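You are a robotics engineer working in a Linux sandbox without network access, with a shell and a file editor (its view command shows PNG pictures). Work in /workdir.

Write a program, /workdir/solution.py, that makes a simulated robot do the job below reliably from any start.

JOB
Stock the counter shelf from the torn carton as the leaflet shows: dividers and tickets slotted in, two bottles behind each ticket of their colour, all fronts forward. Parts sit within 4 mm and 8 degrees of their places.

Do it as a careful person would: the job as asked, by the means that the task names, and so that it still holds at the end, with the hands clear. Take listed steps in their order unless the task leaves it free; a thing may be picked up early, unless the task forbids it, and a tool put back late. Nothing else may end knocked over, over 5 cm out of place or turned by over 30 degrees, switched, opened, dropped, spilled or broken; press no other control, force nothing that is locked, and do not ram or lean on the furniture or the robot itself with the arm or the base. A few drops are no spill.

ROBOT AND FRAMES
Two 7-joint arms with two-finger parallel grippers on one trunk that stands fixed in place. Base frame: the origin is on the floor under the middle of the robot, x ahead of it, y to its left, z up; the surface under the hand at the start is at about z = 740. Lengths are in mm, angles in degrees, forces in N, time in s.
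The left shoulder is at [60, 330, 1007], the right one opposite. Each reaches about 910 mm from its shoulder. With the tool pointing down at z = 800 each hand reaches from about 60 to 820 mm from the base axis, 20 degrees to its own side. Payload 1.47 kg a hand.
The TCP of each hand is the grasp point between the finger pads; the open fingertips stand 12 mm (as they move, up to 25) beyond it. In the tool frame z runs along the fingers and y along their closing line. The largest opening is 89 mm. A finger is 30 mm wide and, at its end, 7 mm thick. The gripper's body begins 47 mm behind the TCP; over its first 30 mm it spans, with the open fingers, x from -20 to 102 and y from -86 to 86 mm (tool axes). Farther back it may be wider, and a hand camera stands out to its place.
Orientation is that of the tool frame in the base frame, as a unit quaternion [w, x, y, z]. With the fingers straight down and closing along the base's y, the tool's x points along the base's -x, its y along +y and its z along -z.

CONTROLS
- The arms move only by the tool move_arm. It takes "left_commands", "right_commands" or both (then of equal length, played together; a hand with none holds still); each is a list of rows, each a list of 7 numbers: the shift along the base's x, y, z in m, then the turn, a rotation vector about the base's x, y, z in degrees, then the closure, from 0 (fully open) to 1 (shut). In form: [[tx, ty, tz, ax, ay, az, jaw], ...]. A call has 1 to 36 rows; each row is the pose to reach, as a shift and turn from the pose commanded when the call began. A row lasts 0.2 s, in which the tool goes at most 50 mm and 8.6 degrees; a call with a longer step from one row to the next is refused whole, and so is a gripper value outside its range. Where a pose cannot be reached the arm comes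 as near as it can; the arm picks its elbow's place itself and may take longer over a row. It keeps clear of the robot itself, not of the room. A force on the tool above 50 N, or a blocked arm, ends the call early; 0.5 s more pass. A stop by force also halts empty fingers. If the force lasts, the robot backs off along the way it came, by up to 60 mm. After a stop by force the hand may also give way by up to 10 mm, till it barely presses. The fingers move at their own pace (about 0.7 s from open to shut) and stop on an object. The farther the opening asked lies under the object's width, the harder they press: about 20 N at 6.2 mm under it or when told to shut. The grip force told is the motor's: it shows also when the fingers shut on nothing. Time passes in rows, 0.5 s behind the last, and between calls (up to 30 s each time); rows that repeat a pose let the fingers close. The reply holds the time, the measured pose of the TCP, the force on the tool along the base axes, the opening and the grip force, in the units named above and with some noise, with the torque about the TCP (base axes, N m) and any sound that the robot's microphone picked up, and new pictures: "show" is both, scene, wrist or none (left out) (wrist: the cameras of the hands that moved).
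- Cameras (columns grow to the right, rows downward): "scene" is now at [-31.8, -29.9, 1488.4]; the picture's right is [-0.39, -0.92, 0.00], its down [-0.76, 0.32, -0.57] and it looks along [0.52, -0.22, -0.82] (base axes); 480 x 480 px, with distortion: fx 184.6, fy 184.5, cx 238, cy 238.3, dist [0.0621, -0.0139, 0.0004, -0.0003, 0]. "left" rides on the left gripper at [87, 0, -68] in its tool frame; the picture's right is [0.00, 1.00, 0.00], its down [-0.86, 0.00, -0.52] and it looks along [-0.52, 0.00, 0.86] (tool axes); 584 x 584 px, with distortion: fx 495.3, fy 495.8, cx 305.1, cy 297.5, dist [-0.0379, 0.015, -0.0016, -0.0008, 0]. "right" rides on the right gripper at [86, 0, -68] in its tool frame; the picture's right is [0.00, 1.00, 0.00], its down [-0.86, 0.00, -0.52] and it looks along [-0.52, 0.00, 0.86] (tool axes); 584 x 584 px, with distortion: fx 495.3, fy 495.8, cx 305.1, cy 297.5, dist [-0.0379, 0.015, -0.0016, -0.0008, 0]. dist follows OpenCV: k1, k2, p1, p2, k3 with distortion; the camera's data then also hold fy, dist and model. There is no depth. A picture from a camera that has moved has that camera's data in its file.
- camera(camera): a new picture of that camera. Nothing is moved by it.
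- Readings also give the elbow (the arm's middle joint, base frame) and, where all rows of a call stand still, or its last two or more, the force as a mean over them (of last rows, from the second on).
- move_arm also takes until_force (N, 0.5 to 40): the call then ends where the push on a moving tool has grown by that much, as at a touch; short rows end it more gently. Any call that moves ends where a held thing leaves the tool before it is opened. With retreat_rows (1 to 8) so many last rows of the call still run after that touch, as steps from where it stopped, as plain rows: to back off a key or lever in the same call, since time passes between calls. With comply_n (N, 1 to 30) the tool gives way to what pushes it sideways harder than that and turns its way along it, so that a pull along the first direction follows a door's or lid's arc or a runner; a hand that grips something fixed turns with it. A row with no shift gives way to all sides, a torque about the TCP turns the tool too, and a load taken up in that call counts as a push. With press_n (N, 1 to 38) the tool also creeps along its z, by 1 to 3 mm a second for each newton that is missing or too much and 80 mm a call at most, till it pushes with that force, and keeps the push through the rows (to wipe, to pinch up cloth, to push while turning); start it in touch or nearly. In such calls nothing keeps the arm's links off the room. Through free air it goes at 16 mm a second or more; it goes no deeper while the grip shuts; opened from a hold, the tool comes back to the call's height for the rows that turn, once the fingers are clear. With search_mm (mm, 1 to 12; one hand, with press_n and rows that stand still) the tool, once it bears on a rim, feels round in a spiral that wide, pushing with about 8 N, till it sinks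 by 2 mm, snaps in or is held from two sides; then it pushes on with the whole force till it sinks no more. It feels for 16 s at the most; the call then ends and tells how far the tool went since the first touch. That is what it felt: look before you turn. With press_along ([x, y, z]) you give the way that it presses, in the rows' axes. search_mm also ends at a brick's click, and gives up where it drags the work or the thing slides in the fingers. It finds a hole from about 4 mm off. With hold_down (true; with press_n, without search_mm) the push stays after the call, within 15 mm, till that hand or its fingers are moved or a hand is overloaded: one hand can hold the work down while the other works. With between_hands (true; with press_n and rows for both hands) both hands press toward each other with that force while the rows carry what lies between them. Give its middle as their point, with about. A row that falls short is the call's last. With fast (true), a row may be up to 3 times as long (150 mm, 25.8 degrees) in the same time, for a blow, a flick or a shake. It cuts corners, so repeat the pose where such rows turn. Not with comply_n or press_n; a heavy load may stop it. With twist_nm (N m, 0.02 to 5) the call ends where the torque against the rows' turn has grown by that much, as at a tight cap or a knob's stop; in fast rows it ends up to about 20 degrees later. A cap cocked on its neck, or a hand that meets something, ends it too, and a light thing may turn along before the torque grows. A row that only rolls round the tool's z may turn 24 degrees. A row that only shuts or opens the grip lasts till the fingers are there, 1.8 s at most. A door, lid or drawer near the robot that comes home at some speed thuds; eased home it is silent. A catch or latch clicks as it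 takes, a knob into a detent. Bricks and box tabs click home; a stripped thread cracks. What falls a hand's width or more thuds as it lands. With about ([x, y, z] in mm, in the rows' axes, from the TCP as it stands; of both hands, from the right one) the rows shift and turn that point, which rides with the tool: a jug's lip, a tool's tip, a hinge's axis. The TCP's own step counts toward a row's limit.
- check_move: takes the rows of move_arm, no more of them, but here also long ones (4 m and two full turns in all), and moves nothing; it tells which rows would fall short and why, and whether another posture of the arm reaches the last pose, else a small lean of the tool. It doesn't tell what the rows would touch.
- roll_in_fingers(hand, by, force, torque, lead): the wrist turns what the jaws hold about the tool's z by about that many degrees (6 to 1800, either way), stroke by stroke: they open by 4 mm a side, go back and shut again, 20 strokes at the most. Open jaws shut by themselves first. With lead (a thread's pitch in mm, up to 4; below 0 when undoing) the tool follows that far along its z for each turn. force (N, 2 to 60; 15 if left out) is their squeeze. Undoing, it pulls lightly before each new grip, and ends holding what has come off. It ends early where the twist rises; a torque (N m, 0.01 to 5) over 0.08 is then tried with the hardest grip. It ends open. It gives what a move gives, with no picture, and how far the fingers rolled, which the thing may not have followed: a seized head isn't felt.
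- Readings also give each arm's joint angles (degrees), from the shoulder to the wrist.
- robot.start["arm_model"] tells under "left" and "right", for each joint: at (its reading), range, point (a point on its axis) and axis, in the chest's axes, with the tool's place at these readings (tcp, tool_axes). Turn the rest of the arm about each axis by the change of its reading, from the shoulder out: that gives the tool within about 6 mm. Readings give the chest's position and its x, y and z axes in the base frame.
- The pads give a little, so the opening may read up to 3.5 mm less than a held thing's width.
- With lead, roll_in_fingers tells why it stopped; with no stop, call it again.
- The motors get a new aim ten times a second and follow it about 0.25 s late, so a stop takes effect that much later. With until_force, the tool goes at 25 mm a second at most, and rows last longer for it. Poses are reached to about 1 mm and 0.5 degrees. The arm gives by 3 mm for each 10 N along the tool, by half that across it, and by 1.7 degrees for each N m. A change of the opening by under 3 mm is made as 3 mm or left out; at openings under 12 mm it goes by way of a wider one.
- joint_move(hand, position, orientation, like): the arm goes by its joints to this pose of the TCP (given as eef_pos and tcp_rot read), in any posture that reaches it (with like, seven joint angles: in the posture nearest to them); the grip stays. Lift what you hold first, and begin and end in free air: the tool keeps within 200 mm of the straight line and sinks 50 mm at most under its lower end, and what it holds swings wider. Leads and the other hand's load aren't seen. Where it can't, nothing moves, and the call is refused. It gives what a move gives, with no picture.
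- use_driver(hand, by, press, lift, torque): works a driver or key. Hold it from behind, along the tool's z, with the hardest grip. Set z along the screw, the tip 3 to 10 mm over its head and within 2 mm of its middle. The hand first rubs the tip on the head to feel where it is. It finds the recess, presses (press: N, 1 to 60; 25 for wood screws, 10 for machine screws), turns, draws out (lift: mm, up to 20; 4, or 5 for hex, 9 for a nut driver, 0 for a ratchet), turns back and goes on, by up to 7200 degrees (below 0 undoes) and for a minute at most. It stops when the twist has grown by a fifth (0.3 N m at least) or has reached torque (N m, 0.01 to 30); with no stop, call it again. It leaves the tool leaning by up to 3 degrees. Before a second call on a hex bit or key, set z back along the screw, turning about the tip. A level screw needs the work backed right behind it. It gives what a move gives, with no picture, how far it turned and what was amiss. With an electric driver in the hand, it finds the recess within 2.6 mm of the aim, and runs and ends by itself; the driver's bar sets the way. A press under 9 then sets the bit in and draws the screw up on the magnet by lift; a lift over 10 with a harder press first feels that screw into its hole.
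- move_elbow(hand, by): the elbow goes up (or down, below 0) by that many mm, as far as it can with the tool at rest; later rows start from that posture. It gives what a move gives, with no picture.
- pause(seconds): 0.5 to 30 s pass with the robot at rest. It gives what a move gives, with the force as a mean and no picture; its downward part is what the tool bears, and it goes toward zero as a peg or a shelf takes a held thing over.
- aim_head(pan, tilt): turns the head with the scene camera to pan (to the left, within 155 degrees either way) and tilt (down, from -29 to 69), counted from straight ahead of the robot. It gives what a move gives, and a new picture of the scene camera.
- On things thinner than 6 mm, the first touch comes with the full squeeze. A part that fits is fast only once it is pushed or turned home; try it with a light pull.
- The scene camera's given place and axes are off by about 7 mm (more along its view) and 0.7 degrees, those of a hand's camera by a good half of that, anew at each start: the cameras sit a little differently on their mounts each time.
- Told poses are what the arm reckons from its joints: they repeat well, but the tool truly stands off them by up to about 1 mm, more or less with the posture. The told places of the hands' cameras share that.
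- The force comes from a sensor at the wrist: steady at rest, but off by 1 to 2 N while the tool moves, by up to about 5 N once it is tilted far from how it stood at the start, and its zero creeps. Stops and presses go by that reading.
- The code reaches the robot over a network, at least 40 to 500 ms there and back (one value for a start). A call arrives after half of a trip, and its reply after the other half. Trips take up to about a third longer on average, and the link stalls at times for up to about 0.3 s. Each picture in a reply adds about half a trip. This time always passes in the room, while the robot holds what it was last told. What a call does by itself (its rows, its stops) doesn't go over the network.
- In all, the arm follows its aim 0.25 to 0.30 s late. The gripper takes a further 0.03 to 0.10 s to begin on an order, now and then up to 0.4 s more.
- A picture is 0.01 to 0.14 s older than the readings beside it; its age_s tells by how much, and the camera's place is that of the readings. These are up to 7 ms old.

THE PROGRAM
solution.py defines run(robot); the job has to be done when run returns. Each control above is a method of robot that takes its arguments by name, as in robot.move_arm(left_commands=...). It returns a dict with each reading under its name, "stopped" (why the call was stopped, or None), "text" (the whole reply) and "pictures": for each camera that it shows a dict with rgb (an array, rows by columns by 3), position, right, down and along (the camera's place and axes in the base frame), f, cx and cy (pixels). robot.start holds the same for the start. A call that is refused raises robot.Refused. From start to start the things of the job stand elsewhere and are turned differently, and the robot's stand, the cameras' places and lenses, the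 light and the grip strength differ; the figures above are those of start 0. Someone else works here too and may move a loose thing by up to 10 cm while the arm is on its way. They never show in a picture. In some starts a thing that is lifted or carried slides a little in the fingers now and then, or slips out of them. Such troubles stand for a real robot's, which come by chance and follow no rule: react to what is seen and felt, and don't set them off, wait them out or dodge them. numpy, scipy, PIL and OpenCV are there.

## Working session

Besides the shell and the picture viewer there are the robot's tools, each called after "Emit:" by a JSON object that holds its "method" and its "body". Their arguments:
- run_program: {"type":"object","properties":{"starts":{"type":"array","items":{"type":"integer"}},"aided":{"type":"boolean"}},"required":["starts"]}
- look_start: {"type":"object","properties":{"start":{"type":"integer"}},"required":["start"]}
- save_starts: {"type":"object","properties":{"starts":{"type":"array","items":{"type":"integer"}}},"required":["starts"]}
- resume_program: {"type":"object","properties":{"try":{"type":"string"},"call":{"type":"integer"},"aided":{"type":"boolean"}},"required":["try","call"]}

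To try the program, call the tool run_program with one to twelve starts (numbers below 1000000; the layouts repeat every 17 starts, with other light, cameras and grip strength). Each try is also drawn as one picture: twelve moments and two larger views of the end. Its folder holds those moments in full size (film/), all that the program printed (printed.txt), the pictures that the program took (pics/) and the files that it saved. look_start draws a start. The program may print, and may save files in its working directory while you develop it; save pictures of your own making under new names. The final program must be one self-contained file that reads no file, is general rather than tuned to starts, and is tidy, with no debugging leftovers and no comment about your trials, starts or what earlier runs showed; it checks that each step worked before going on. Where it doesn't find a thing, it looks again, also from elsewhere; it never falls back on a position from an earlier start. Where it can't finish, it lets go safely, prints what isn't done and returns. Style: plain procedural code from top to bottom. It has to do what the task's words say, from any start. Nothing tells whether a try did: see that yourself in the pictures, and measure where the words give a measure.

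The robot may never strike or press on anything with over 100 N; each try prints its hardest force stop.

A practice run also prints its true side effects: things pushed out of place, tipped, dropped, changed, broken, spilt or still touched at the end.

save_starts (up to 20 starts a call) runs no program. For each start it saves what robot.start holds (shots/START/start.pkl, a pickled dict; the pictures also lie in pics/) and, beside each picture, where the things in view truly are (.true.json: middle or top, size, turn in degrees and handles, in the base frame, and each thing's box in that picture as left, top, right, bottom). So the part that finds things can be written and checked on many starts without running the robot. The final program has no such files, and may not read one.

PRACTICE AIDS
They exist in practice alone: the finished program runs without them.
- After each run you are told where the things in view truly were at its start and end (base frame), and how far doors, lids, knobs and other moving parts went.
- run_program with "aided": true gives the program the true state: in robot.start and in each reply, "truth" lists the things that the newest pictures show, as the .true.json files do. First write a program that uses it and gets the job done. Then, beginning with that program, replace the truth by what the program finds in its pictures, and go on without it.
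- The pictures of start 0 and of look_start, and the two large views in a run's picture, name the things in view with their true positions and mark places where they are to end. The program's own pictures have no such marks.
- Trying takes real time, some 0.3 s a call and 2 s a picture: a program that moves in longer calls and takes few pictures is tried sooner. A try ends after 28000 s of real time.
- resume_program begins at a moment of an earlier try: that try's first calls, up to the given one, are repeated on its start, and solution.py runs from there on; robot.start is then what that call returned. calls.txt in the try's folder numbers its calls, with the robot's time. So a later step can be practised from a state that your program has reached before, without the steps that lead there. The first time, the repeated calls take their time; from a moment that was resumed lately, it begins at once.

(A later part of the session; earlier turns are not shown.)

```bash
cd /workdir && wc -l src/*.py && cat src/a_core.py src/b_shapes.py
```

```text
  208 src/a_core.py
  169 src/b_shapes.py
  217 src/c_pictures.py
   66 src/d_fixtures.py
  342 src/e_parts.py
  108 src/f_travel.py
  115 src/g_looking.py
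  234 src/h_planning.py
   94 src/i_handling.py
  175 src/y_run.py
 1728 total
"""Stock the counter shelf as its leaflet shows: dividers, tickets, back row, front row.

The right arm does the work and its wrist camera does the looking. Lengths are in mm and
angles in degrees. A pose is a 4 x 4 matrix. A box is a pose with three half sizes.
"""
import functools
import itertools

import cv2
import numpy as np
from scipy import ndimage, optimize
from scipy.spatial.transform import Rotation

X, Y, Z = np.eye(3)
DOWN = np.diag([-1.0, 1.0, -1.0])
SHOULDER = np.array([60.0, -330.0, 1007.0])
WRIST_SPAN = 635.0
TABLE_HEIGHT = 740.0
TABLE_FRONT = 245.0
WIDE_OPEN = 89.0
LENS = np.array([86.0, 0.0, -68.0])
SIGHT = np.array([-0.52, 0.0, 0.86])

world = {"random": np.random.default_rng(0)}


# ------------------------------------------------------------------ geometry

def unit(vector):
    return vector / (np.linalg.norm(vector, axis=-1, keepdims=True) + 1e-12)


def turn(axis, degrees=1.0):
    return cv2.Rodrigues(np.radians(np.asarray(axis, float) * degrees))[0]


def turn_of(rotation):
    return Rotation.from_matrix(rotation).as_rotvec(degrees=True)


def heading(degrees):
    return turn(Z, degrees) @ X


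def bearing(vector):
    return np.degrees(np.arctan2(vector[1], vector[0]))


def wrapped(degrees):
    return (degrees + 180) % 360 - 180


def frame(position=(0, 0, 0), rotation=np.eye(3)):
    pose = np.eye(4)
    pose[:3, :3], pose[:3, 3] = rotation, position
    return pose


def standing(x, y, z, yaw):
    return frame((x, y, z), turn(Z, yaw))


def inverse(pose):
    return frame(-pose[:3, 3] @ pose[:3, :3], pose[:3, :3].T)


def apply(pose, points):
    return np.asarray(points) @ pose[:3, :3].T + pose[:3, 3]


def shifted(pose, shift):
    return frame(pose[:3, 3] + shift, pose[:3, :3])


def turned_about(pose, rotation, pivot):
    return frame(pivot + rotation @ (pose[:3, 3] - pivot), rotation @ pose[:3, :3])


def difference(a, b):
    """Distance and angle between two poses."""
    return np.linalg.norm(a[:3, 3] - b[:3, 3]), np.linalg.norm(turn_of(a[:3, :3] @ b[:3, :3].T))


def lattice(*axes):
    return np.stack(np.meshgrid(*axes, indexing="ij"), -1)


# ------------------------------------------------------------------ the arm

def azimuth(position):
    return bearing(position - SHOULDER)


def tool_rotation(yaw, swing=(0, 0, 0)):
    """Fingers down, turned about the vertical by yaw, then swung about a level axis."""
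    return turn(Z, yaw) @ turn(swing) @ DOWN


def yaw_and_swing(pose):
    """Undo tool_rotation, with the yaw counted within the range of the last joint."""
    axis = np.cross(-Z, pose[:3, 2])
    swing = unit(axis) * np.degrees(np.arctan2(np.linalg.norm(axis), -pose[2, 2]))
    yaw = bearing((turn(-swing) @ pose[:3, :3] @ DOWN)[:, 0])
    middle = azimuth(pose[:3, 3]) - 168
    return middle + wrapped(yaw - middle), turn(Z, -yaw) @ swing


def stretch(pose):
    """How far the wrist has to be from the shoulder."""
    arm = pose[:3, 3] - 247 * pose[:3, 2] - SHOULDER
    along = arm @ pose[:3, 2]
    return np.hypot(along, np.sqrt(max(arm @ arm - along ** 2, 0)) - 76)


def tilt_of(axis):
    return np.degrees(np.arccos(np.clip(axis[2], -1, 1)))


def reachable(pose):
    return (tilt_of(-pose[:3, 2]) < 66 and 200 < stretch(pose) <= WRIST_SPAN
            and -310 < yaw_and_swing(pose)[0] - azimuth(pose[:3, 3]) < -20)


def eased(pose, pivot):
    """Lean the tool about the pivot just so far that the arm reaches."""
    axis = heading(azimuth(pose[:3, 3]) - 90)
    for lean in np.arange(0, 60, 0.5):
        leaned = turned_about(pose, turn(axis, lean), pivot)
        if stretch(leaned) <= WRIST_SPAN:
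            break
    return leaned


def between(start, end, step=36.0):
    """Poses from start to end that take the wrist the way round that it can go."""
    (yaw0, swing0), (yaw1, swing1) = yaw_and_swing(start), yaw_and_swing(end)
    shift = end[:3, 3] - start[:3, 3]
    count = int(max(np.linalg.norm(shift) / step, (abs(yaw1 - yaw0) + np.linalg.norm(swing1 - swing0)) / 7.5)) + 1
    return [frame(start[:3, 3] + shift * t, tool_rotation(yaw0 + (yaw1 - yaw0) * t, swing0 + (swing1 - swing0) * t))
            for t in np.arange(1, count + 1) / count]


def joint_axes():
    """For each joint as the arm stands now, the shift at the origin and the turn that one degree of it gives."""
    model, pose, axes = world["arm"], frame(world["reply"]["chest position"]), []
    for point, axis, at, angle in zip(model["point"], model["axis"], model["at"], world["reply"]["right_joint angles"]):
        axes.append((apply(pose, point), pose[:3, :3] @ axis))
        pose = pose @ turned_about(np.eye(4), turn(axis, angle - at), np.array(point))
    points, directions = np.array(axes).transpose(1, 0, 2)
    return np.c_[np.radians(np.cross(points, directions)), directions]


def correction(axes):
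    """What takes the hand from its told pose to its true one, given the small errors in the joints' zeros."""
    motion = world["zeros"] @ axes
    return frame(motion[:3], turn(motion[3:]))


def measured_pose():
    w, x, y, z = world["reply"]["right_tcp_rot"]
    return correction(joint_axes()) @ frame(world["reply"]["right_eef_pos"], Rotation.from_quat([x, y, z, w]).as_matrix())


def opening():
    return world["reply"]["right_gripper_width"]


def rows_for(poses):
    start = world["commanded"]
    return [[*((pose[:3, 3] - start[:3, 3]) / 1000).tolist(), *turn_of(pose[:3, :3] @ start[:3, :3].T).tolist(), world["jaw"]]
            for pose in poses]


def move(poses, width=None, step=40.0, hold=1, **options):
    """Go through the poses. Returns None on arrival, else "lost", "touch" or "short"."""
    if width is not None:
        world["jaw"] = float(np.clip(1 - width / WIDE_OPEN, 0, 1))
    path, last = [], world["commanded"]
    for pose in poses:
        shift, twist = pose[:3, 3] - last[:3, 3], turn_of(pose[:3, :3] @ last[:3, :3].T)
        count = int(max(np.linalg.norm(shift) / step, np.linalg.norm(twist) / 8.2)) + 1
        path += [frame(last[:3, 3] + shift * t, turn(twist, t) @ last[:3, :3]) for t in np.arange(1, count + 1) / count]
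        last = pose
    path += [last] * hold
    for first in range(0, len(path), 36):
        piece, before = path[first:first + 36], correction(joint_axes())
        reply = world["reply"] = world["robot"].move_arm(right_commands=rows_for(piece), **options)
        world["commanded"] = correction(joint_axes()) @ inverse(before) @ piece[-1]
        distance, angle = difference(measured_pose(), world["commanded"])
        if reply["stopped"] or distance > 5 or angle > 4:
            world["commanded"] = measured_pose()
            if not reply["stopped"]:
                return "short"
            return "lost" if "left the tool" in reply["stopped"] else "touch"
    return None


def stow_left_arm():
    shift = (np.array([330.0, 520.0, 1130.0]) - world["reply"]["left_eef_pos"]) / 1000
    count = int(np.linalg.norm(shift) / 0.04) + 1
    world["reply"] = world["robot"].move_arm(left_commands=[[*(shift * k / count).tolist(), 0, 0, 0, 0] for k in range(1, count + 1)])


def viewpoint(target, yaw, tilt, distance):
    """Tool pose whose camera looks at the target along the yaw, tilted from straight down."""
    rotation = tool_rotation(yaw, -Y * (tilt - 31))
    return eased(frame(target - rotation @ (LENS + distance * SIGHT), rotation), target)


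# ------------------------------------------------------------------ shapes
# Boxes are kept as rows: three axes, the middle, the half sizes. The fixtures' x runs away
# from the robot. A part stands on its origin, with x along its width and its front toward -y.

def blocks(*extents):
    """Boxes from their extents (x from, x to, y from, y to, z from, z to)."""
    ends = np.array(extents, float).reshape(-1, 3, 2)
    return np.concatenate([np.tile(np.eye(3), (len(ends), 1, 1)), ends.mean(2)[:, None], abs(np.diff(ends))[:, None, :, 0] / 2], 1)


def placed(boxes, pose):
    moved = boxes.copy()
    moved[:, :4] = boxes[:, :4] @ pose[:3, :3].T
    moved[:, 3] += pose[:3, 3]
    return moved


def grown(boxes, margin):
    bigger = boxes.copy()
    bigger[:, 4] += margin
    return bigger


def corners(boxes):
    signs = np.array(list(itertools.product((-1, 1), repeat=3)))
    return boxes[:, 3:4] + (signs * boxes[:, 4:5]) @ boxes[:, :3]


def rim(x, y, half_x, half_y, z):
    points = [(x + i * half_x, y + j * half_y, z) for i, j in ((-1, -1), (1, -1), (1, 1), (-1, 1))]
    return list(zip(points, points[1:] + points[:1]))


def dotted(lines, spacing=5.0):
    """Points along the lines, and the direction at each."""
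    points, directions = [], []
    for start, end in np.array(lines, float):
        count = max(2, int(np.linalg.norm(end - start) / spacing))
        points += list(np.linspace(start, end, count + 2)[1:-1])
        directions += [unit(end - start)] * count
    return np.array(points), np.array(directions)


LANES = {"pink": 105.0, "yellow": 35.0, "blue": -35.0, "black": -105.0}
DIVIDER_SLOTS = (-70.0, 0.0, 70.0)
BOTTLE_ROWS = (22.5, -22.5)
SHELF_FLOOR = 30.0
TICKET_SLOT = (-76.0, 20.0)
TICKET_SOCKETS = [(x, -72.0) for x in (-75.0, -25.0, 25.0, 75.0)]
DIVIDER_SOCKETS = [(0.0, y) for y in (16.0, 58.0, 100.0)]
RACK_FLOOR = 8.0


def shelf_shape():
    boxes = [(-67.5, 67.5, -140, 140, 0, 30), (-70.4, -67.5, -140, 140, 0, 46), (-82.5, -67.5, -140, 140, 0, 32),
             (67.5, 70.4, -140, 140, 0, 99.5)]
    lines = [((x, -140, z), (x, 140, z)) for x, z in ((-67.5, 46), (-70.4, 46), (-82.5, 32), (-82.5, 0), (67.5, 99.5), (67.5, 46))]
    for side in (-1, 1):
        inner, outer = side * 140, side * 143.8
        boxes += [(-70.2, 70.2, inner, outer, 0, 85), (-42, 42, outer, side * 163, 0, 3)]
        lines += [((-82.5, inner, 0), (-82.5, inner, 32)), ((-82.5, inner, 32), (-70.4, inner, 32)),
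                  ((-70.2, inner, 85), (67.5, inner, 85)), ((-70.2, outer, 85), (67.5, outer, 85)),
                  ((-70.2, outer, 85), (-70.2, outer, 0)), ((-53.5, inner, 30), (53.5, inner, 30))]
        for y in LANES.values():
            low, high = (y + way * (35 if abs(y + way * 35) > 100 else 29.6) for way in (-1, 1))
            boxes.append((side * 53.5, side * 67.5, low, high, 0, 46))
            lines += [((side * 53.5, low, z), (side * 53.5, high, z)) for z in (30, 46)]
        for y, way in itertools.product(DIVIDER_SLOTS, (-1, 1)):
            lines += [((side * 53.5, y + way * 5.4, 46), (side * 67.5, y + way * 5.4, 46)),
                      ((side * 53.5, y + way * 2.5, 30), (side * 53.5, y + way * 2.5, 41))]
    for y in LANES.values():
        lines += rim(-77.3, y, 3.2, 28.5, 32)
    return dict(boxes=blocks(*boxes), edges=dotted(lines))


def rack_shape():
    boxes, lines = [(-100, 100, -125, 125, 0, 8)], rim(0, 0, 99.9, 124.7, 8)
    for sockets, half_x, half_y in ((TICKET_SOCKETS, 7.6, 32), (DIVIDER_SOCKETS, 72.6, 7.7)):
        for x, y in sockets:
            boxes.append((x - half_x, x + half_x, y - half_y, y + half_y, 0, 20))
            lines += rim(x, y, half_x, half_y, 8) + rim(x, y, half_x, half_y, 20) + rim(x, y, half_x - 3.1, half_y - 3.1, 20)
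    return dict(boxes=blocks(*boxes), edges=dotted(lines))


def carton_shape():
    """The torn upper edges are uneven and bulge outward, so only the lower edges and the corners are given."""
    boxes = [(-115.5, 115.5, -130.5, 130.5, 0, 5)]
    for side, (inner, outer, low) in itertools.product((-1, 1), ((110, 115.5, 0), (115.5, 122, 45))):
        boxes += [(side * inner, side * outer, -130.5, 130.5, low, 85), (-115.5, 115.5, side * (inner + 15), side * (outer + 15), low, 85)]
    lines = rim(0, 0, 115.5, 130.5, 0) + rim(0, 0, 110, 125, 5)
    return dict(boxes=blocks(*boxes), edges=dotted(lines + [(start, (*start[:2], 45)) for start, _ in lines]))


def ring_shape(heights, half_widths, half_depths, squareness, boxes):
    """A part as a stack of rounded rectangles, closed below and above."""
    angles = np.arange(40) * np.pi / 20
    power = np.pad(np.broadcast_to(squareness, len(heights)), 1, "edge")[:, None]
    radius = (abs(np.cos(angles)) ** power + abs(np.sin(angles)) ** power) ** (-1 / power)
    mesh = np.stack([np.r_[0.01, half_widths, 0.01][:, None] * radius * np.cos(angles),
                     np.r_[0.01, half_depths, 0.01][:, None] * radius * np.sin(angles),
                     np.pad(heights, 1, "edge")[:, None] + 0 * radius], -1)
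    beside = np.roll(mesh, -1, 1)
    return dict(mesh=mesh, boxes=blocks(*boxes), height=heights[-1],
                normals=unit(np.cross(beside[1:] - mesh[:-1], mesh[1:] - beside[:-1])),
                middles=(mesh[1:] + mesh[:-1] + beside[1:] + beside[:-1]) / 4)


def bottle_shape(half_widths, squareness):
    heights = [0, 2.6, 8, 21, 36, 52, 67, 83, 95, 101.5, 106, 109, 109.01, 135]
    half_depths = [13.4, 14.9, 15.1, 15.2, 15.3, 15.3, 15.3, 15.3, 15.0, 14.8, 14.3, 13.9, 13.5, 12.2]
    return ring_shape(heights, half_widths + [19.4, 17.0], half_depths, [squareness] * 12 + [2.6, 2.6],
                      [(-26.5, 26.5, -15.5, 15.5, 0, 109), (-19, 19, -13.2, 13.2, 109, 135)])


SHAPES = {
    "shelf": shelf_shape(),
    "rack": rack_shape(),
    "carton": carton_shape(),
    "leaflet": dict(boxes=placed(blocks((0, 60, -212, 212, 0, 300)), frame(rotation=turn(Y, 27)))),
    "divider": ring_shape([0, 14, 28, 43, 49, 53.6, 56.9, 58], [66.5] * 4 + [65.3, 62.1, 57.2, 51.5], [2] * 8, 60,
                          [(-66.5, 66.5, -2, 2, 0, 58)]),
    "ticket": dict(ring_shape([0, 14, 28, 42.2], [25.8] * 4, [1.9] * 4, 60, [(-26, 26, -2, 2, 0, 42.2)]),
                   price_box=dotted([[(x, -2, z) for x, z, _ in line] for line in rim(0, 22.5, 22.9, 8.1, 0)], 2.6)),
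    "pink": bottle_shape([22.3, 23.7, 25.2, 26.2, 24.4, 21.9, 21.6, 23.0, 23.8, 22.7, 21.4, 20.2], 2.4),
    "yellow": bottle_shape([20.5, 23.5, 24.6, 26.0, 26.4, 25.6, 24.3, 21.7, 19.7, 19.4, 19.4, 19.4], 2.2),
    "blue": bottle_shape([18.8, 20.0, 20.5, 21.7, 22.8, 24.0, 25.3, 26.4, 26.6, 26.4, 24.3, 20.0], 3.1),
    "black": bottle_shape([24.5, 26.0, 26.4, 26.6, 26.7, 26.7, 26.7, 26.7, 26.7, 26.7, 25.8, 23.4], 4.3),
}


def new_thing(kind, pose, colour=None):
    return dict(kind=kind, colour=colour, pose=pose, shape=SHAPES[colour if kind == "bottle" else kind],
                last_pose=None, faced=False, evidence=0.0, squared=False, doubted=False, views=[], moves=0, setbacks=0, leeway=0.0)


def boxes_of(things):
    return np.concatenate([placed(thing["shape"]["boxes"], thing["pose"]) for thing in things] + [np.zeros((0, 5, 3))])


def middle_of(part):
    return apply(part["pose"], Z * part["shape"]["height"] / 2)


def others(*excluded):
    """Every thing whose place is known, but for the given ones."""
    return [thing for thing in world["things"] if thing["pose"] is not None and not any(thing is other for other in excluded)]


def parts(*kinds):
    return [thing for thing in world["things"] if thing["kind"] in kinds]


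def fingertip(width):
    return 25 - 0.93 * (55 - np.sqrt(55 ** 2 - (width / 2 - 8) ** 2))


def finger_boxes(width):
    """Both fingers and their linkage, in the tool frame."""
    tip, extents = fingertip(width), []
    for half_x, inner, outer, back, front in ((14, 0, 7, 11, 0), (15, 0, 13.5, 44, 11), (10, 2, 21, 53, 44),
                                              (10, 2, 35, 61, 53), (10, 2, 51, 100, 61)):
        outer = min(width / 2 + outer, 87)
        extents += [(-half_x, half_x, side * (width / 2 + inner), side * outer, tip - back, tip - front) for side in (-1, 1)]
    return blocks(*extents)


PALM_BOXES = blocks((-20, 20, -53, 53, -77, -47), (-38, 38, -53, 53, -150, -77), (20, 102, -25, 25, -125, -52), (-46, 46, -46, 46, -290, -150))
```

```bash
cd /workdir && cat src/c_pictures.py src/d_fixtures.py
```

```text
# ------------------------------------------------------------------ pictures

CUES = {  # hue, saturation and brightness, the last as a share of the picture's grey
    "black": ((0, 360), (0.0, 0.30), (0.0, 0.42)),
    "pink": ((285, 338), (0.11, 1), (0.3, 9)),
    "yellow": ((43, 60), (0.45, 1), (0.35, 9)),
    "blue": ((192, 245), (0.33, 1), (0.2, 9)),
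    "green": ((68, 115), (0.35, 1), (0.2, 9)),
    "glass": ((145, 188), (0.06, 0.22), (0.5, 9)),
    "card": ((15, 41), (0.3, 1), (0.1, 0.72)),
    "wood": ((20, 41), (0.24, 1), (0.72, 9)),
    "grey": ((0, 360), (0.0, 0.06), (0.42, 9)),
}
CUE = {name: number for number, name in enumerate(CUES, 1)}
UNSEEN = 255
TINTS = {"pink": (1, -2, 1), "yellow": (1, 1, -2), "blue": (-1, 0, 1), "black": (-1, -1, -1)}


def camera_of(view):
    return correction(view["axes"]) @ view["told"] @ world["mount"]


def eye_of(view):
    return camera_of(view)[:3, 3]


def project(view, points):
    camera, picture = camera_of(view), view["lens"]
    local = (points - camera[:3, 3]) @ camera[:3, :3]
    x, y = (local[..., axis] / np.maximum(local[..., 2], 1.0) for axis in (0, 1))
    k1, k2, p1, p2 = picture["dist"][:4]
    square = np.minimum(x * x + y * y, 1.5)
    scale = 1 + k1 * square + k2 * square ** 2 + 2 * (p1 * y + p2 * x).clip(-0.1, 0.1)
    return np.stack([picture["f"] * (x * scale + p2 * square) + picture["cx"], picture["fy"] * (y * scale + p1 * square) + picture["cy"]], -1)


def view_from(picture):
    """A wrist picture with its colour cast taken out and each pixel given a cue."""
    rgb = cv2.GaussianBlur(picture["rgb"].astype(np.float32), (0, 0), 0.8) + 1
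    sample = rgb[::5, ::5].reshape(-1, 3)
    level = sample.mean(1)
    greyish = (np.ptp(sample, axis=1) < 0.25 * level) & (level > 0.5 * np.percentile(level, 80))
    greyish |= not greyish.any()
    world["casts"].append(np.median(sample[greyish] / level[greyish, None], 0))
    rgb /= (np.median(world["casts"], 0) * np.percentile(level[greyish], 60)).astype(np.float32)
    hsv = cv2.cvtColor(cv2.GaussianBlur(rgb, (0, 0), 0.8), cv2.COLOR_RGB2HSV)
    cues = np.zeros(rgb.shape[:2], np.uint8)
    for name, limits in CUES.items():
        cues[cv2.inRange(hsv, *map(tuple, np.array(limits, float).T.tolist())) > 0] = CUE[name]
    cues[hsv[..., 2] < 0.2] = CUE["black"]
    axes = Rotation.from_matrix(np.array([picture["right"], picture["down"], picture["along"]], float).T).as_matrix()
    view = dict(told=frame(picture["position"], axes), axes=joint_axes(), lens={key: picture[key] for key in ("f", "fy", "cx", "cy", "dist")},
                tones=np.sqrt(rgb + 0.05), cues=cues)
    rays = lattice(np.arange(len(cues)) - picture["cy"], np.arange(len(cues)) - picture["cx"], [picture["f"]])[:, :, 0] @ axes.T[[1, 0, 2]]
    off_table = rays[..., 0] * (view["told"][2, 3] - TABLE_HEIGHT) < rays[..., 2] * (view["told"][0, 3] - TABLE_FRONT)
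    cues[off_table & (cues == CUE["black"])] = UNSEEN
    fingers = placed(grown(finger_boxes(opening()), 4.5), measured_pose())
    for outline in project(view, corners(fingers)):
        cv2.fillConvexPoly(cues, cv2.convexHull(outline.clip(-5000, 5000).astype(np.int32)), UNSEEN)
    cues[:3], cues[-3:], cues[:, :3], cues[:, -3:] = (UNSEEN,) * 4
    return view


def cues_at(view, points):
    pixels = np.round(project(view, points)).clip(0, len(view["cues"]) - 1).astype(int)
    return view["cues"][pixels[..., 1], pixels[..., 0]]


def sampled(image, pixels):
    return cv2.remap(image, pixels.astype(np.float32), None, cv2.INTER_LINEAR, borderMode=cv2.BORDER_REPLICATE)


def screened(eye, points, boxes):
    """Which points have one of the boxes between them and the eye."""
    if not len(points):
        return np.zeros(0, bool)
    middle = points.mean(0)
    along = np.clip((boxes[:, 3] - eye) @ (middle - eye) / np.sum((middle - eye) ** 2), 0, 1)
    aside = np.linalg.norm(eye + along[:, None] * (middle - eye) - boxes[:, 3], axis=1)
    boxes = boxes[aside < np.linalg.norm(boxes[:, 4], axis=1) + np.linalg.norm(points - middle, axis=1).max()]
    start = np.einsum("bij,bj->bi", boxes[:, :3], eye - boxes[:, 3])
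    way = ((points - eye) @ boxes[:, :3].reshape(-1, 3).T).reshape(len(points), -1, 3) + 1e-9
    low, high = (-boxes[:, 4] - start) / way, (boxes[:, 4] - start) / way
    enter, leave = np.minimum(low, high).max(2), np.maximum(low, high).min(2)
    return ((enter < leave) & (enter < 1) & (leave > 0)).any(1)


def in_sight(view, points, thing, margin=-0.7):
    """Which points on the thing the camera can see, with the other things grown by the margin."""
    own = thing["shape"]["boxes"].copy()
    own[:, 4] = own[:, 4] * (0.7, 0.7, 0.97) if thing["kind"] == "bottle" else own[:, 4] - 0.7
    seen = cues_at(view, points) != UNSEEN
    seen[seen] = ~screened(eye_of(view), points[seen], np.concatenate([placed(own, thing["pose"]), grown(boxes_of(others(thing)), margin)]))
    return seen


# ------------------------------------------------------------------ fitting shapes to edges

def outline_of(thing, view):
    """The points where the view should show an edge of the thing, and that edge's direction.

    A ticket's edges have its colour on one side. The third result is 1 where that is the inner side, -1 the outer, and 0 if unknown.
    """
    shape, pose = thing["shape"], thing["pose"]
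    printed = "price_box" in shape and thing["colour"] is not None
    if "edges" in shape:
        points, directions = shape["edges"]
    else:
        mesh = shape["mesh"]
        facing = np.sum((apply(inverse(pose), eye_of(view)) - shape["middles"]) * shape["normals"], -1) > 0
        crease = np.sum(shape["normals"][1:] * shape["normals"][:-1], -1) < 0.5
        ring, around = np.nonzero((facing[1:] != facing[:-1]) | (crease & facing[1:] & (not printed)))
        starts, ends = mesh[ring + 1, around], mesh[ring + 1, (around + 1) % mesh.shape[1]]
        ring, around = np.nonzero(facing != np.roll(facing, 1, 1))
        upright = mesh[ring + 1, around, 2] - mesh[ring, around, 2] > 1
        starts, ends = np.r_[starts, mesh[ring, around][upright]], np.r_[ends, mesh[ring + 1, around][upright]]
        counts = np.round(np.linalg.norm(ends - starts, axis=1) / 2.6).astype(int)
        which = np.repeat(np.arange(len(counts)), counts)
        share = (np.arange(len(which)) - np.repeat(np.cumsum(counts) - counts, counts) + 0.5) / counts[which]
        points, directions = starts[which] + (ends - starts)[which] * share[:, None], unit(ends - starts)[which]
    sides = np.full(len(points), int(printed))
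    if printed and thing["faced"] and unit(eye_of(view) - pose[:3, 3]) @ pose[:3, 1] < -0.25:
        box, along = shape["price_box"]
        points, directions, sides = np.r_[points, box], np.r_[directions, along], np.r_[sides, np.full(len(box), -1)]
    points, directions = apply(pose, points), directions @ pose[:3, :3].T
    seen = in_sight(view, points, thing)
    return points[seen], directions[seen], sides[seen]


def find_edges(thing, view, reach, slide=0):
    """Look across the expected outline for edges, after sliding it as a whole to where it fits best.

    Returns the outline's points, their normals in the picture, and how far along these the edge is (NaN for none).
    """
    points, directions, sides = outline_of(thing, view)
    if len(points) < 20:
        return points[:0], np.zeros((0, 2)), np.zeros(0)
    pixels = project(view, points)
    along = unit(project(view, points + directions) - pixels)
    normals = along[:, ::-1] * (-1, 1)
    span = int(reach + 1.5 * slide) + 2
    steps = np.arange(-span, span + 0.1, 0.5)
    across = pixels[:, None] + steps[:, None] * normals[:, None]
    profile = sum(sampled(view["tones"], across + offset * along[:, None]) for offset in (-1.5, 0, 1.5)) / 3
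    change = np.roll(profile, -1, 1) - np.roll(profile, 1, 1)
    slope = np.linalg.norm(change, axis=2)
    slope[:, [0, -1]] = 0
    if sides.any():
        inward = np.sign(np.sum((project(view, middle_of(thing)) - pixels) * normals, 1))
        slope *= (change @ TINTS[thing["colour"]]) * (sides * inward)[:, None] > 0
    rows, expected = np.arange(len(points)), np.zeros(len(points))
    if slide:
        offsets = lattice(*[np.arange(-slide, slide + 1)] * 2).reshape(-1, 2) @ normals.T
        strength = ndimage.gaussian_filter1d(slope / (slope + 0.06), 1.5, axis=1)
        expected = offsets[strength[rows, np.round(2 * (offsets + span)).astype(int)].sum(1).argmax()]
    peaks = (slope >= np.roll(slope, -1, 1)) & (slope > np.roll(slope, 1, 1)) & (slope > 0.014)
    away = (steps - expected[:, None]) / reach
    merit = peaks * np.sqrt(slope) * np.exp(-away ** 2) * (abs(away) <= 1)
    best = merit.argmax(1).clip(1, len(steps) - 2)
    before, at, after = (slope[rows, best + k] for k in (-1, 0, 1))
    offset = steps[best] + 0.25 * (before - after) / np.minimum(before - 2 * at + after, -1e-6)
    return points, normals, np.where(merit.max(1) > 0, offset, np.nan)


FREE = (30, 30, 30, 30, 30, 30)
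LEVEL = (30, 30, 0.5, 0.01, 0.01, 30)
ARM_SLACK = (3, 3, 3, 0.4, 0.4, 0.4) + (0.01, 0.1, 0.15, 0.1, 0.1, 0.1, 0.01)


def fit(things, views, stages, slack=LEVEL, calibrate=False):
    """Move the things until their outlines lie on the edges in the views.

    A stage is the reach and slide of one search for edges. The slack says how readily a thing shifts and
    turns along each base axis. With calibrate, the camera's seat on the hand and the joints' zeros are fitted too.
    """
    count = 6 * len(things)
    shared = count + 13 * calibrate
    stiffness = 1 / np.r_[np.tile(slack, len(things)), ARM_SLACK * calibrate, np.full(3 * len(views), 0.25)] ** 2
    total = np.zeros(len(stiffness))
    for reach, slide in stages:
        slopes, misses = [], []
        for (i, thing), (j, view) in itertools.product(enumerate(things), enumerate(views)):
            points, normals, offsets = find_edges(thing, view, reach, slide)
            points, normals, offsets = (array[np.isfinite(offsets)] for array in (points, normals, offsets))
            push = np.einsum("nkd,nd->nk", project(view, points[:, None] + np.eye(3)) - project(view, points)[:, None], normals)
            slope = np.zeros((len(points), len(total)))
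            slope[:, 6 * i:6 * i + 6] = np.c_[push, np.radians(np.cross(points - pivot_of(thing), push))]
            slope[:, shared + 3 * j:shared + 3 * j + 3] = push
            if calibrate:
                camera = camera_of(view)
                slope[:, count:shared] = -np.c_[push @ camera[:3, :3], np.radians(np.cross(points - camera[:3, 3], push)) @ camera[:3, :3],
                                                np.c_[push, np.radians(np.cross(points, push))] @ view["axes"].T]
            slopes.append(slope)
            misses.append(offsets)
        slopes, misses = np.concatenate(slopes), np.concatenate(misses)
        change = np.zeros(len(total))
        for scale in np.geomspace(reach + slide, max(0.6, reach / 4), 5):
            weights = 0.3 / (1 + ((slopes @ change - misses) / scale) ** 2)
            change = np.linalg.solve((slopes.T * weights) @ slopes + np.diag(stiffness), (slopes.T * weights) @ misses - stiffness * total)
        total[:shared] += change[:shared]
        for thing, step in zip(things, change[:count].reshape(-1, 6)):
            thing["pose"] = shifted(turned_about(thing["pose"], turn(step[3:]), pivot_of(thing)), step[:3])
        if calibrate:
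            seat_shift, seat_turn, zeros = np.split(change[count:shared], (3, 6))
            world.update(mount=world["mount"] @ frame(seat_shift, turn(seat_turn)), zeros=world["zeros"] + zeros)


def pivot_of(thing):
    return middle_of(thing) if "height" in thing["shape"] else thing["pose"][:3, 3]


def edge_support(thing, views):
    """The share of the expected outline that the views show."""
    offsets = np.concatenate([find_edges(thing, view, 3)[2] for view in views])
    return np.sum(abs(offsets) < 1.5) / (len(offsets) + 10)


# ------------------------------------------------------------------ finding the fixtures

AREA = ((220.0, 1000.0), (-930.0, 430.0))


def patch(cue, half_x, half_y, z):
    """Marks for a rectangle: its cue just inside the border, and not just outside."""
    inside, outside = (dotted(rim(0, 0, half_x + margin, half_y + margin, z), 30)[0] for margin in (-12, 14))
    return [(cue, point, 1 / len(inside)) for point in inside] + [(cue, point, -0.7 / len(outside)) for point in outside]


def drawing(y, z, spacing, drop):
    """Marks for a row of pink, yellow and blue bottles drawn on the leaflet."""
    return [(colour, (0.51 * (z - k * drop), y - k * spacing, z - k * drop), 1 / 12) for k, colour in enumerate(("pink", "yellow", "blue"))]


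MARKS = {
    "shelf": patch("glass", 53.5, 140, 30) + [("green", (-76, y, 32), 1 / 20) for y in np.linspace(-130, 130, 10)],
    "rack": patch("wood", 100, 125, 8),
    "carton": patch("card", 119, 135, 35),
    "leaflet": drawing(178, 68, 17, 4) + drawing(66, 84, 25, 8) + drawing(-82, 70, 30, 0) + drawing(-127, 187, 17.5, 4),
}


def share_of_cue(views, points, cue):
    """For each point, the share of the views that see the cue there."""
    seen = np.array([cues_at(view, points) for view in views])
    return (seen == CUE[cue]).sum(0) / ((seen != UNSEEN).sum(0) + 0.5)


def locate(kind, views, step=4.0):
    """Where on the table a fixture's marks agree best with the views, and how well."""
    xs, ys = (np.arange(low, high, step) for low, high in AREA)
    maps = {}
    for cue, point, _ in MARKS[kind]:
        if (cue, point[2]) not in maps:
            share = share_of_cue(views, lattice(xs, ys, [TABLE_HEIGHT + point[2]])[:, :, 0], cue)
            maps[cue, point[2]] = np.pad(ndimage.gaussian_filter(share, 1.0), 60).astype(np.float32)
    best = (-np.inf, None)
    for yaw in np.arange(-60, 60.1, 1.5):
        score = np.zeros((len(xs), len(ys)), np.float32)
        for cue, point, weight in MARKS[kind]:
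            i, j = np.round(turn(Z, yaw) @ point / step).astype(int)[:2] + 60
            score += weight * maps[cue, point[2]][i:i + len(xs), j:j + len(ys)]
        i, j = np.unravel_index(score.argmax(), score.shape)
        if score[i, j] > best[0]:
            best = (score[i, j], standing(xs[i], ys[j], TABLE_HEIGHT, yaw))
    return best


def fit_carton(views):
    """Fit the carton by its edges, from where it was and from where its colour shows."""
    carton, tried = world["carton"], []
    for pose, yaw in itertools.product((carton["pose"], locate("carton", views)[1]), (0, -7, 7, -14, 14)):
        carton["pose"] = standing(*pose[:2, 3], world["shelf"]["pose"][2, 3], bearing(pose[:3, 0]) + yaw)
        fit([carton], views, ((8, 14), (6, 8), (4, 4), (3, 0), (3, 0)))
        tried.append((edge_support(carton, views), carton["pose"]))
    carton["pose"] = max(tried, key=lambda entry: entry[0])[1]


def socket_poses(kind):
    """Where plates of this kind stand in the rack."""
    sockets, yaw = (TICKET_SOCKETS, -90) if kind == "ticket" else (DIVIDER_SOCKETS, 0)
    return [world["rack"]["pose"] @ standing(x, y, RACK_FLOOR, yaw) for x, y in sockets]
```

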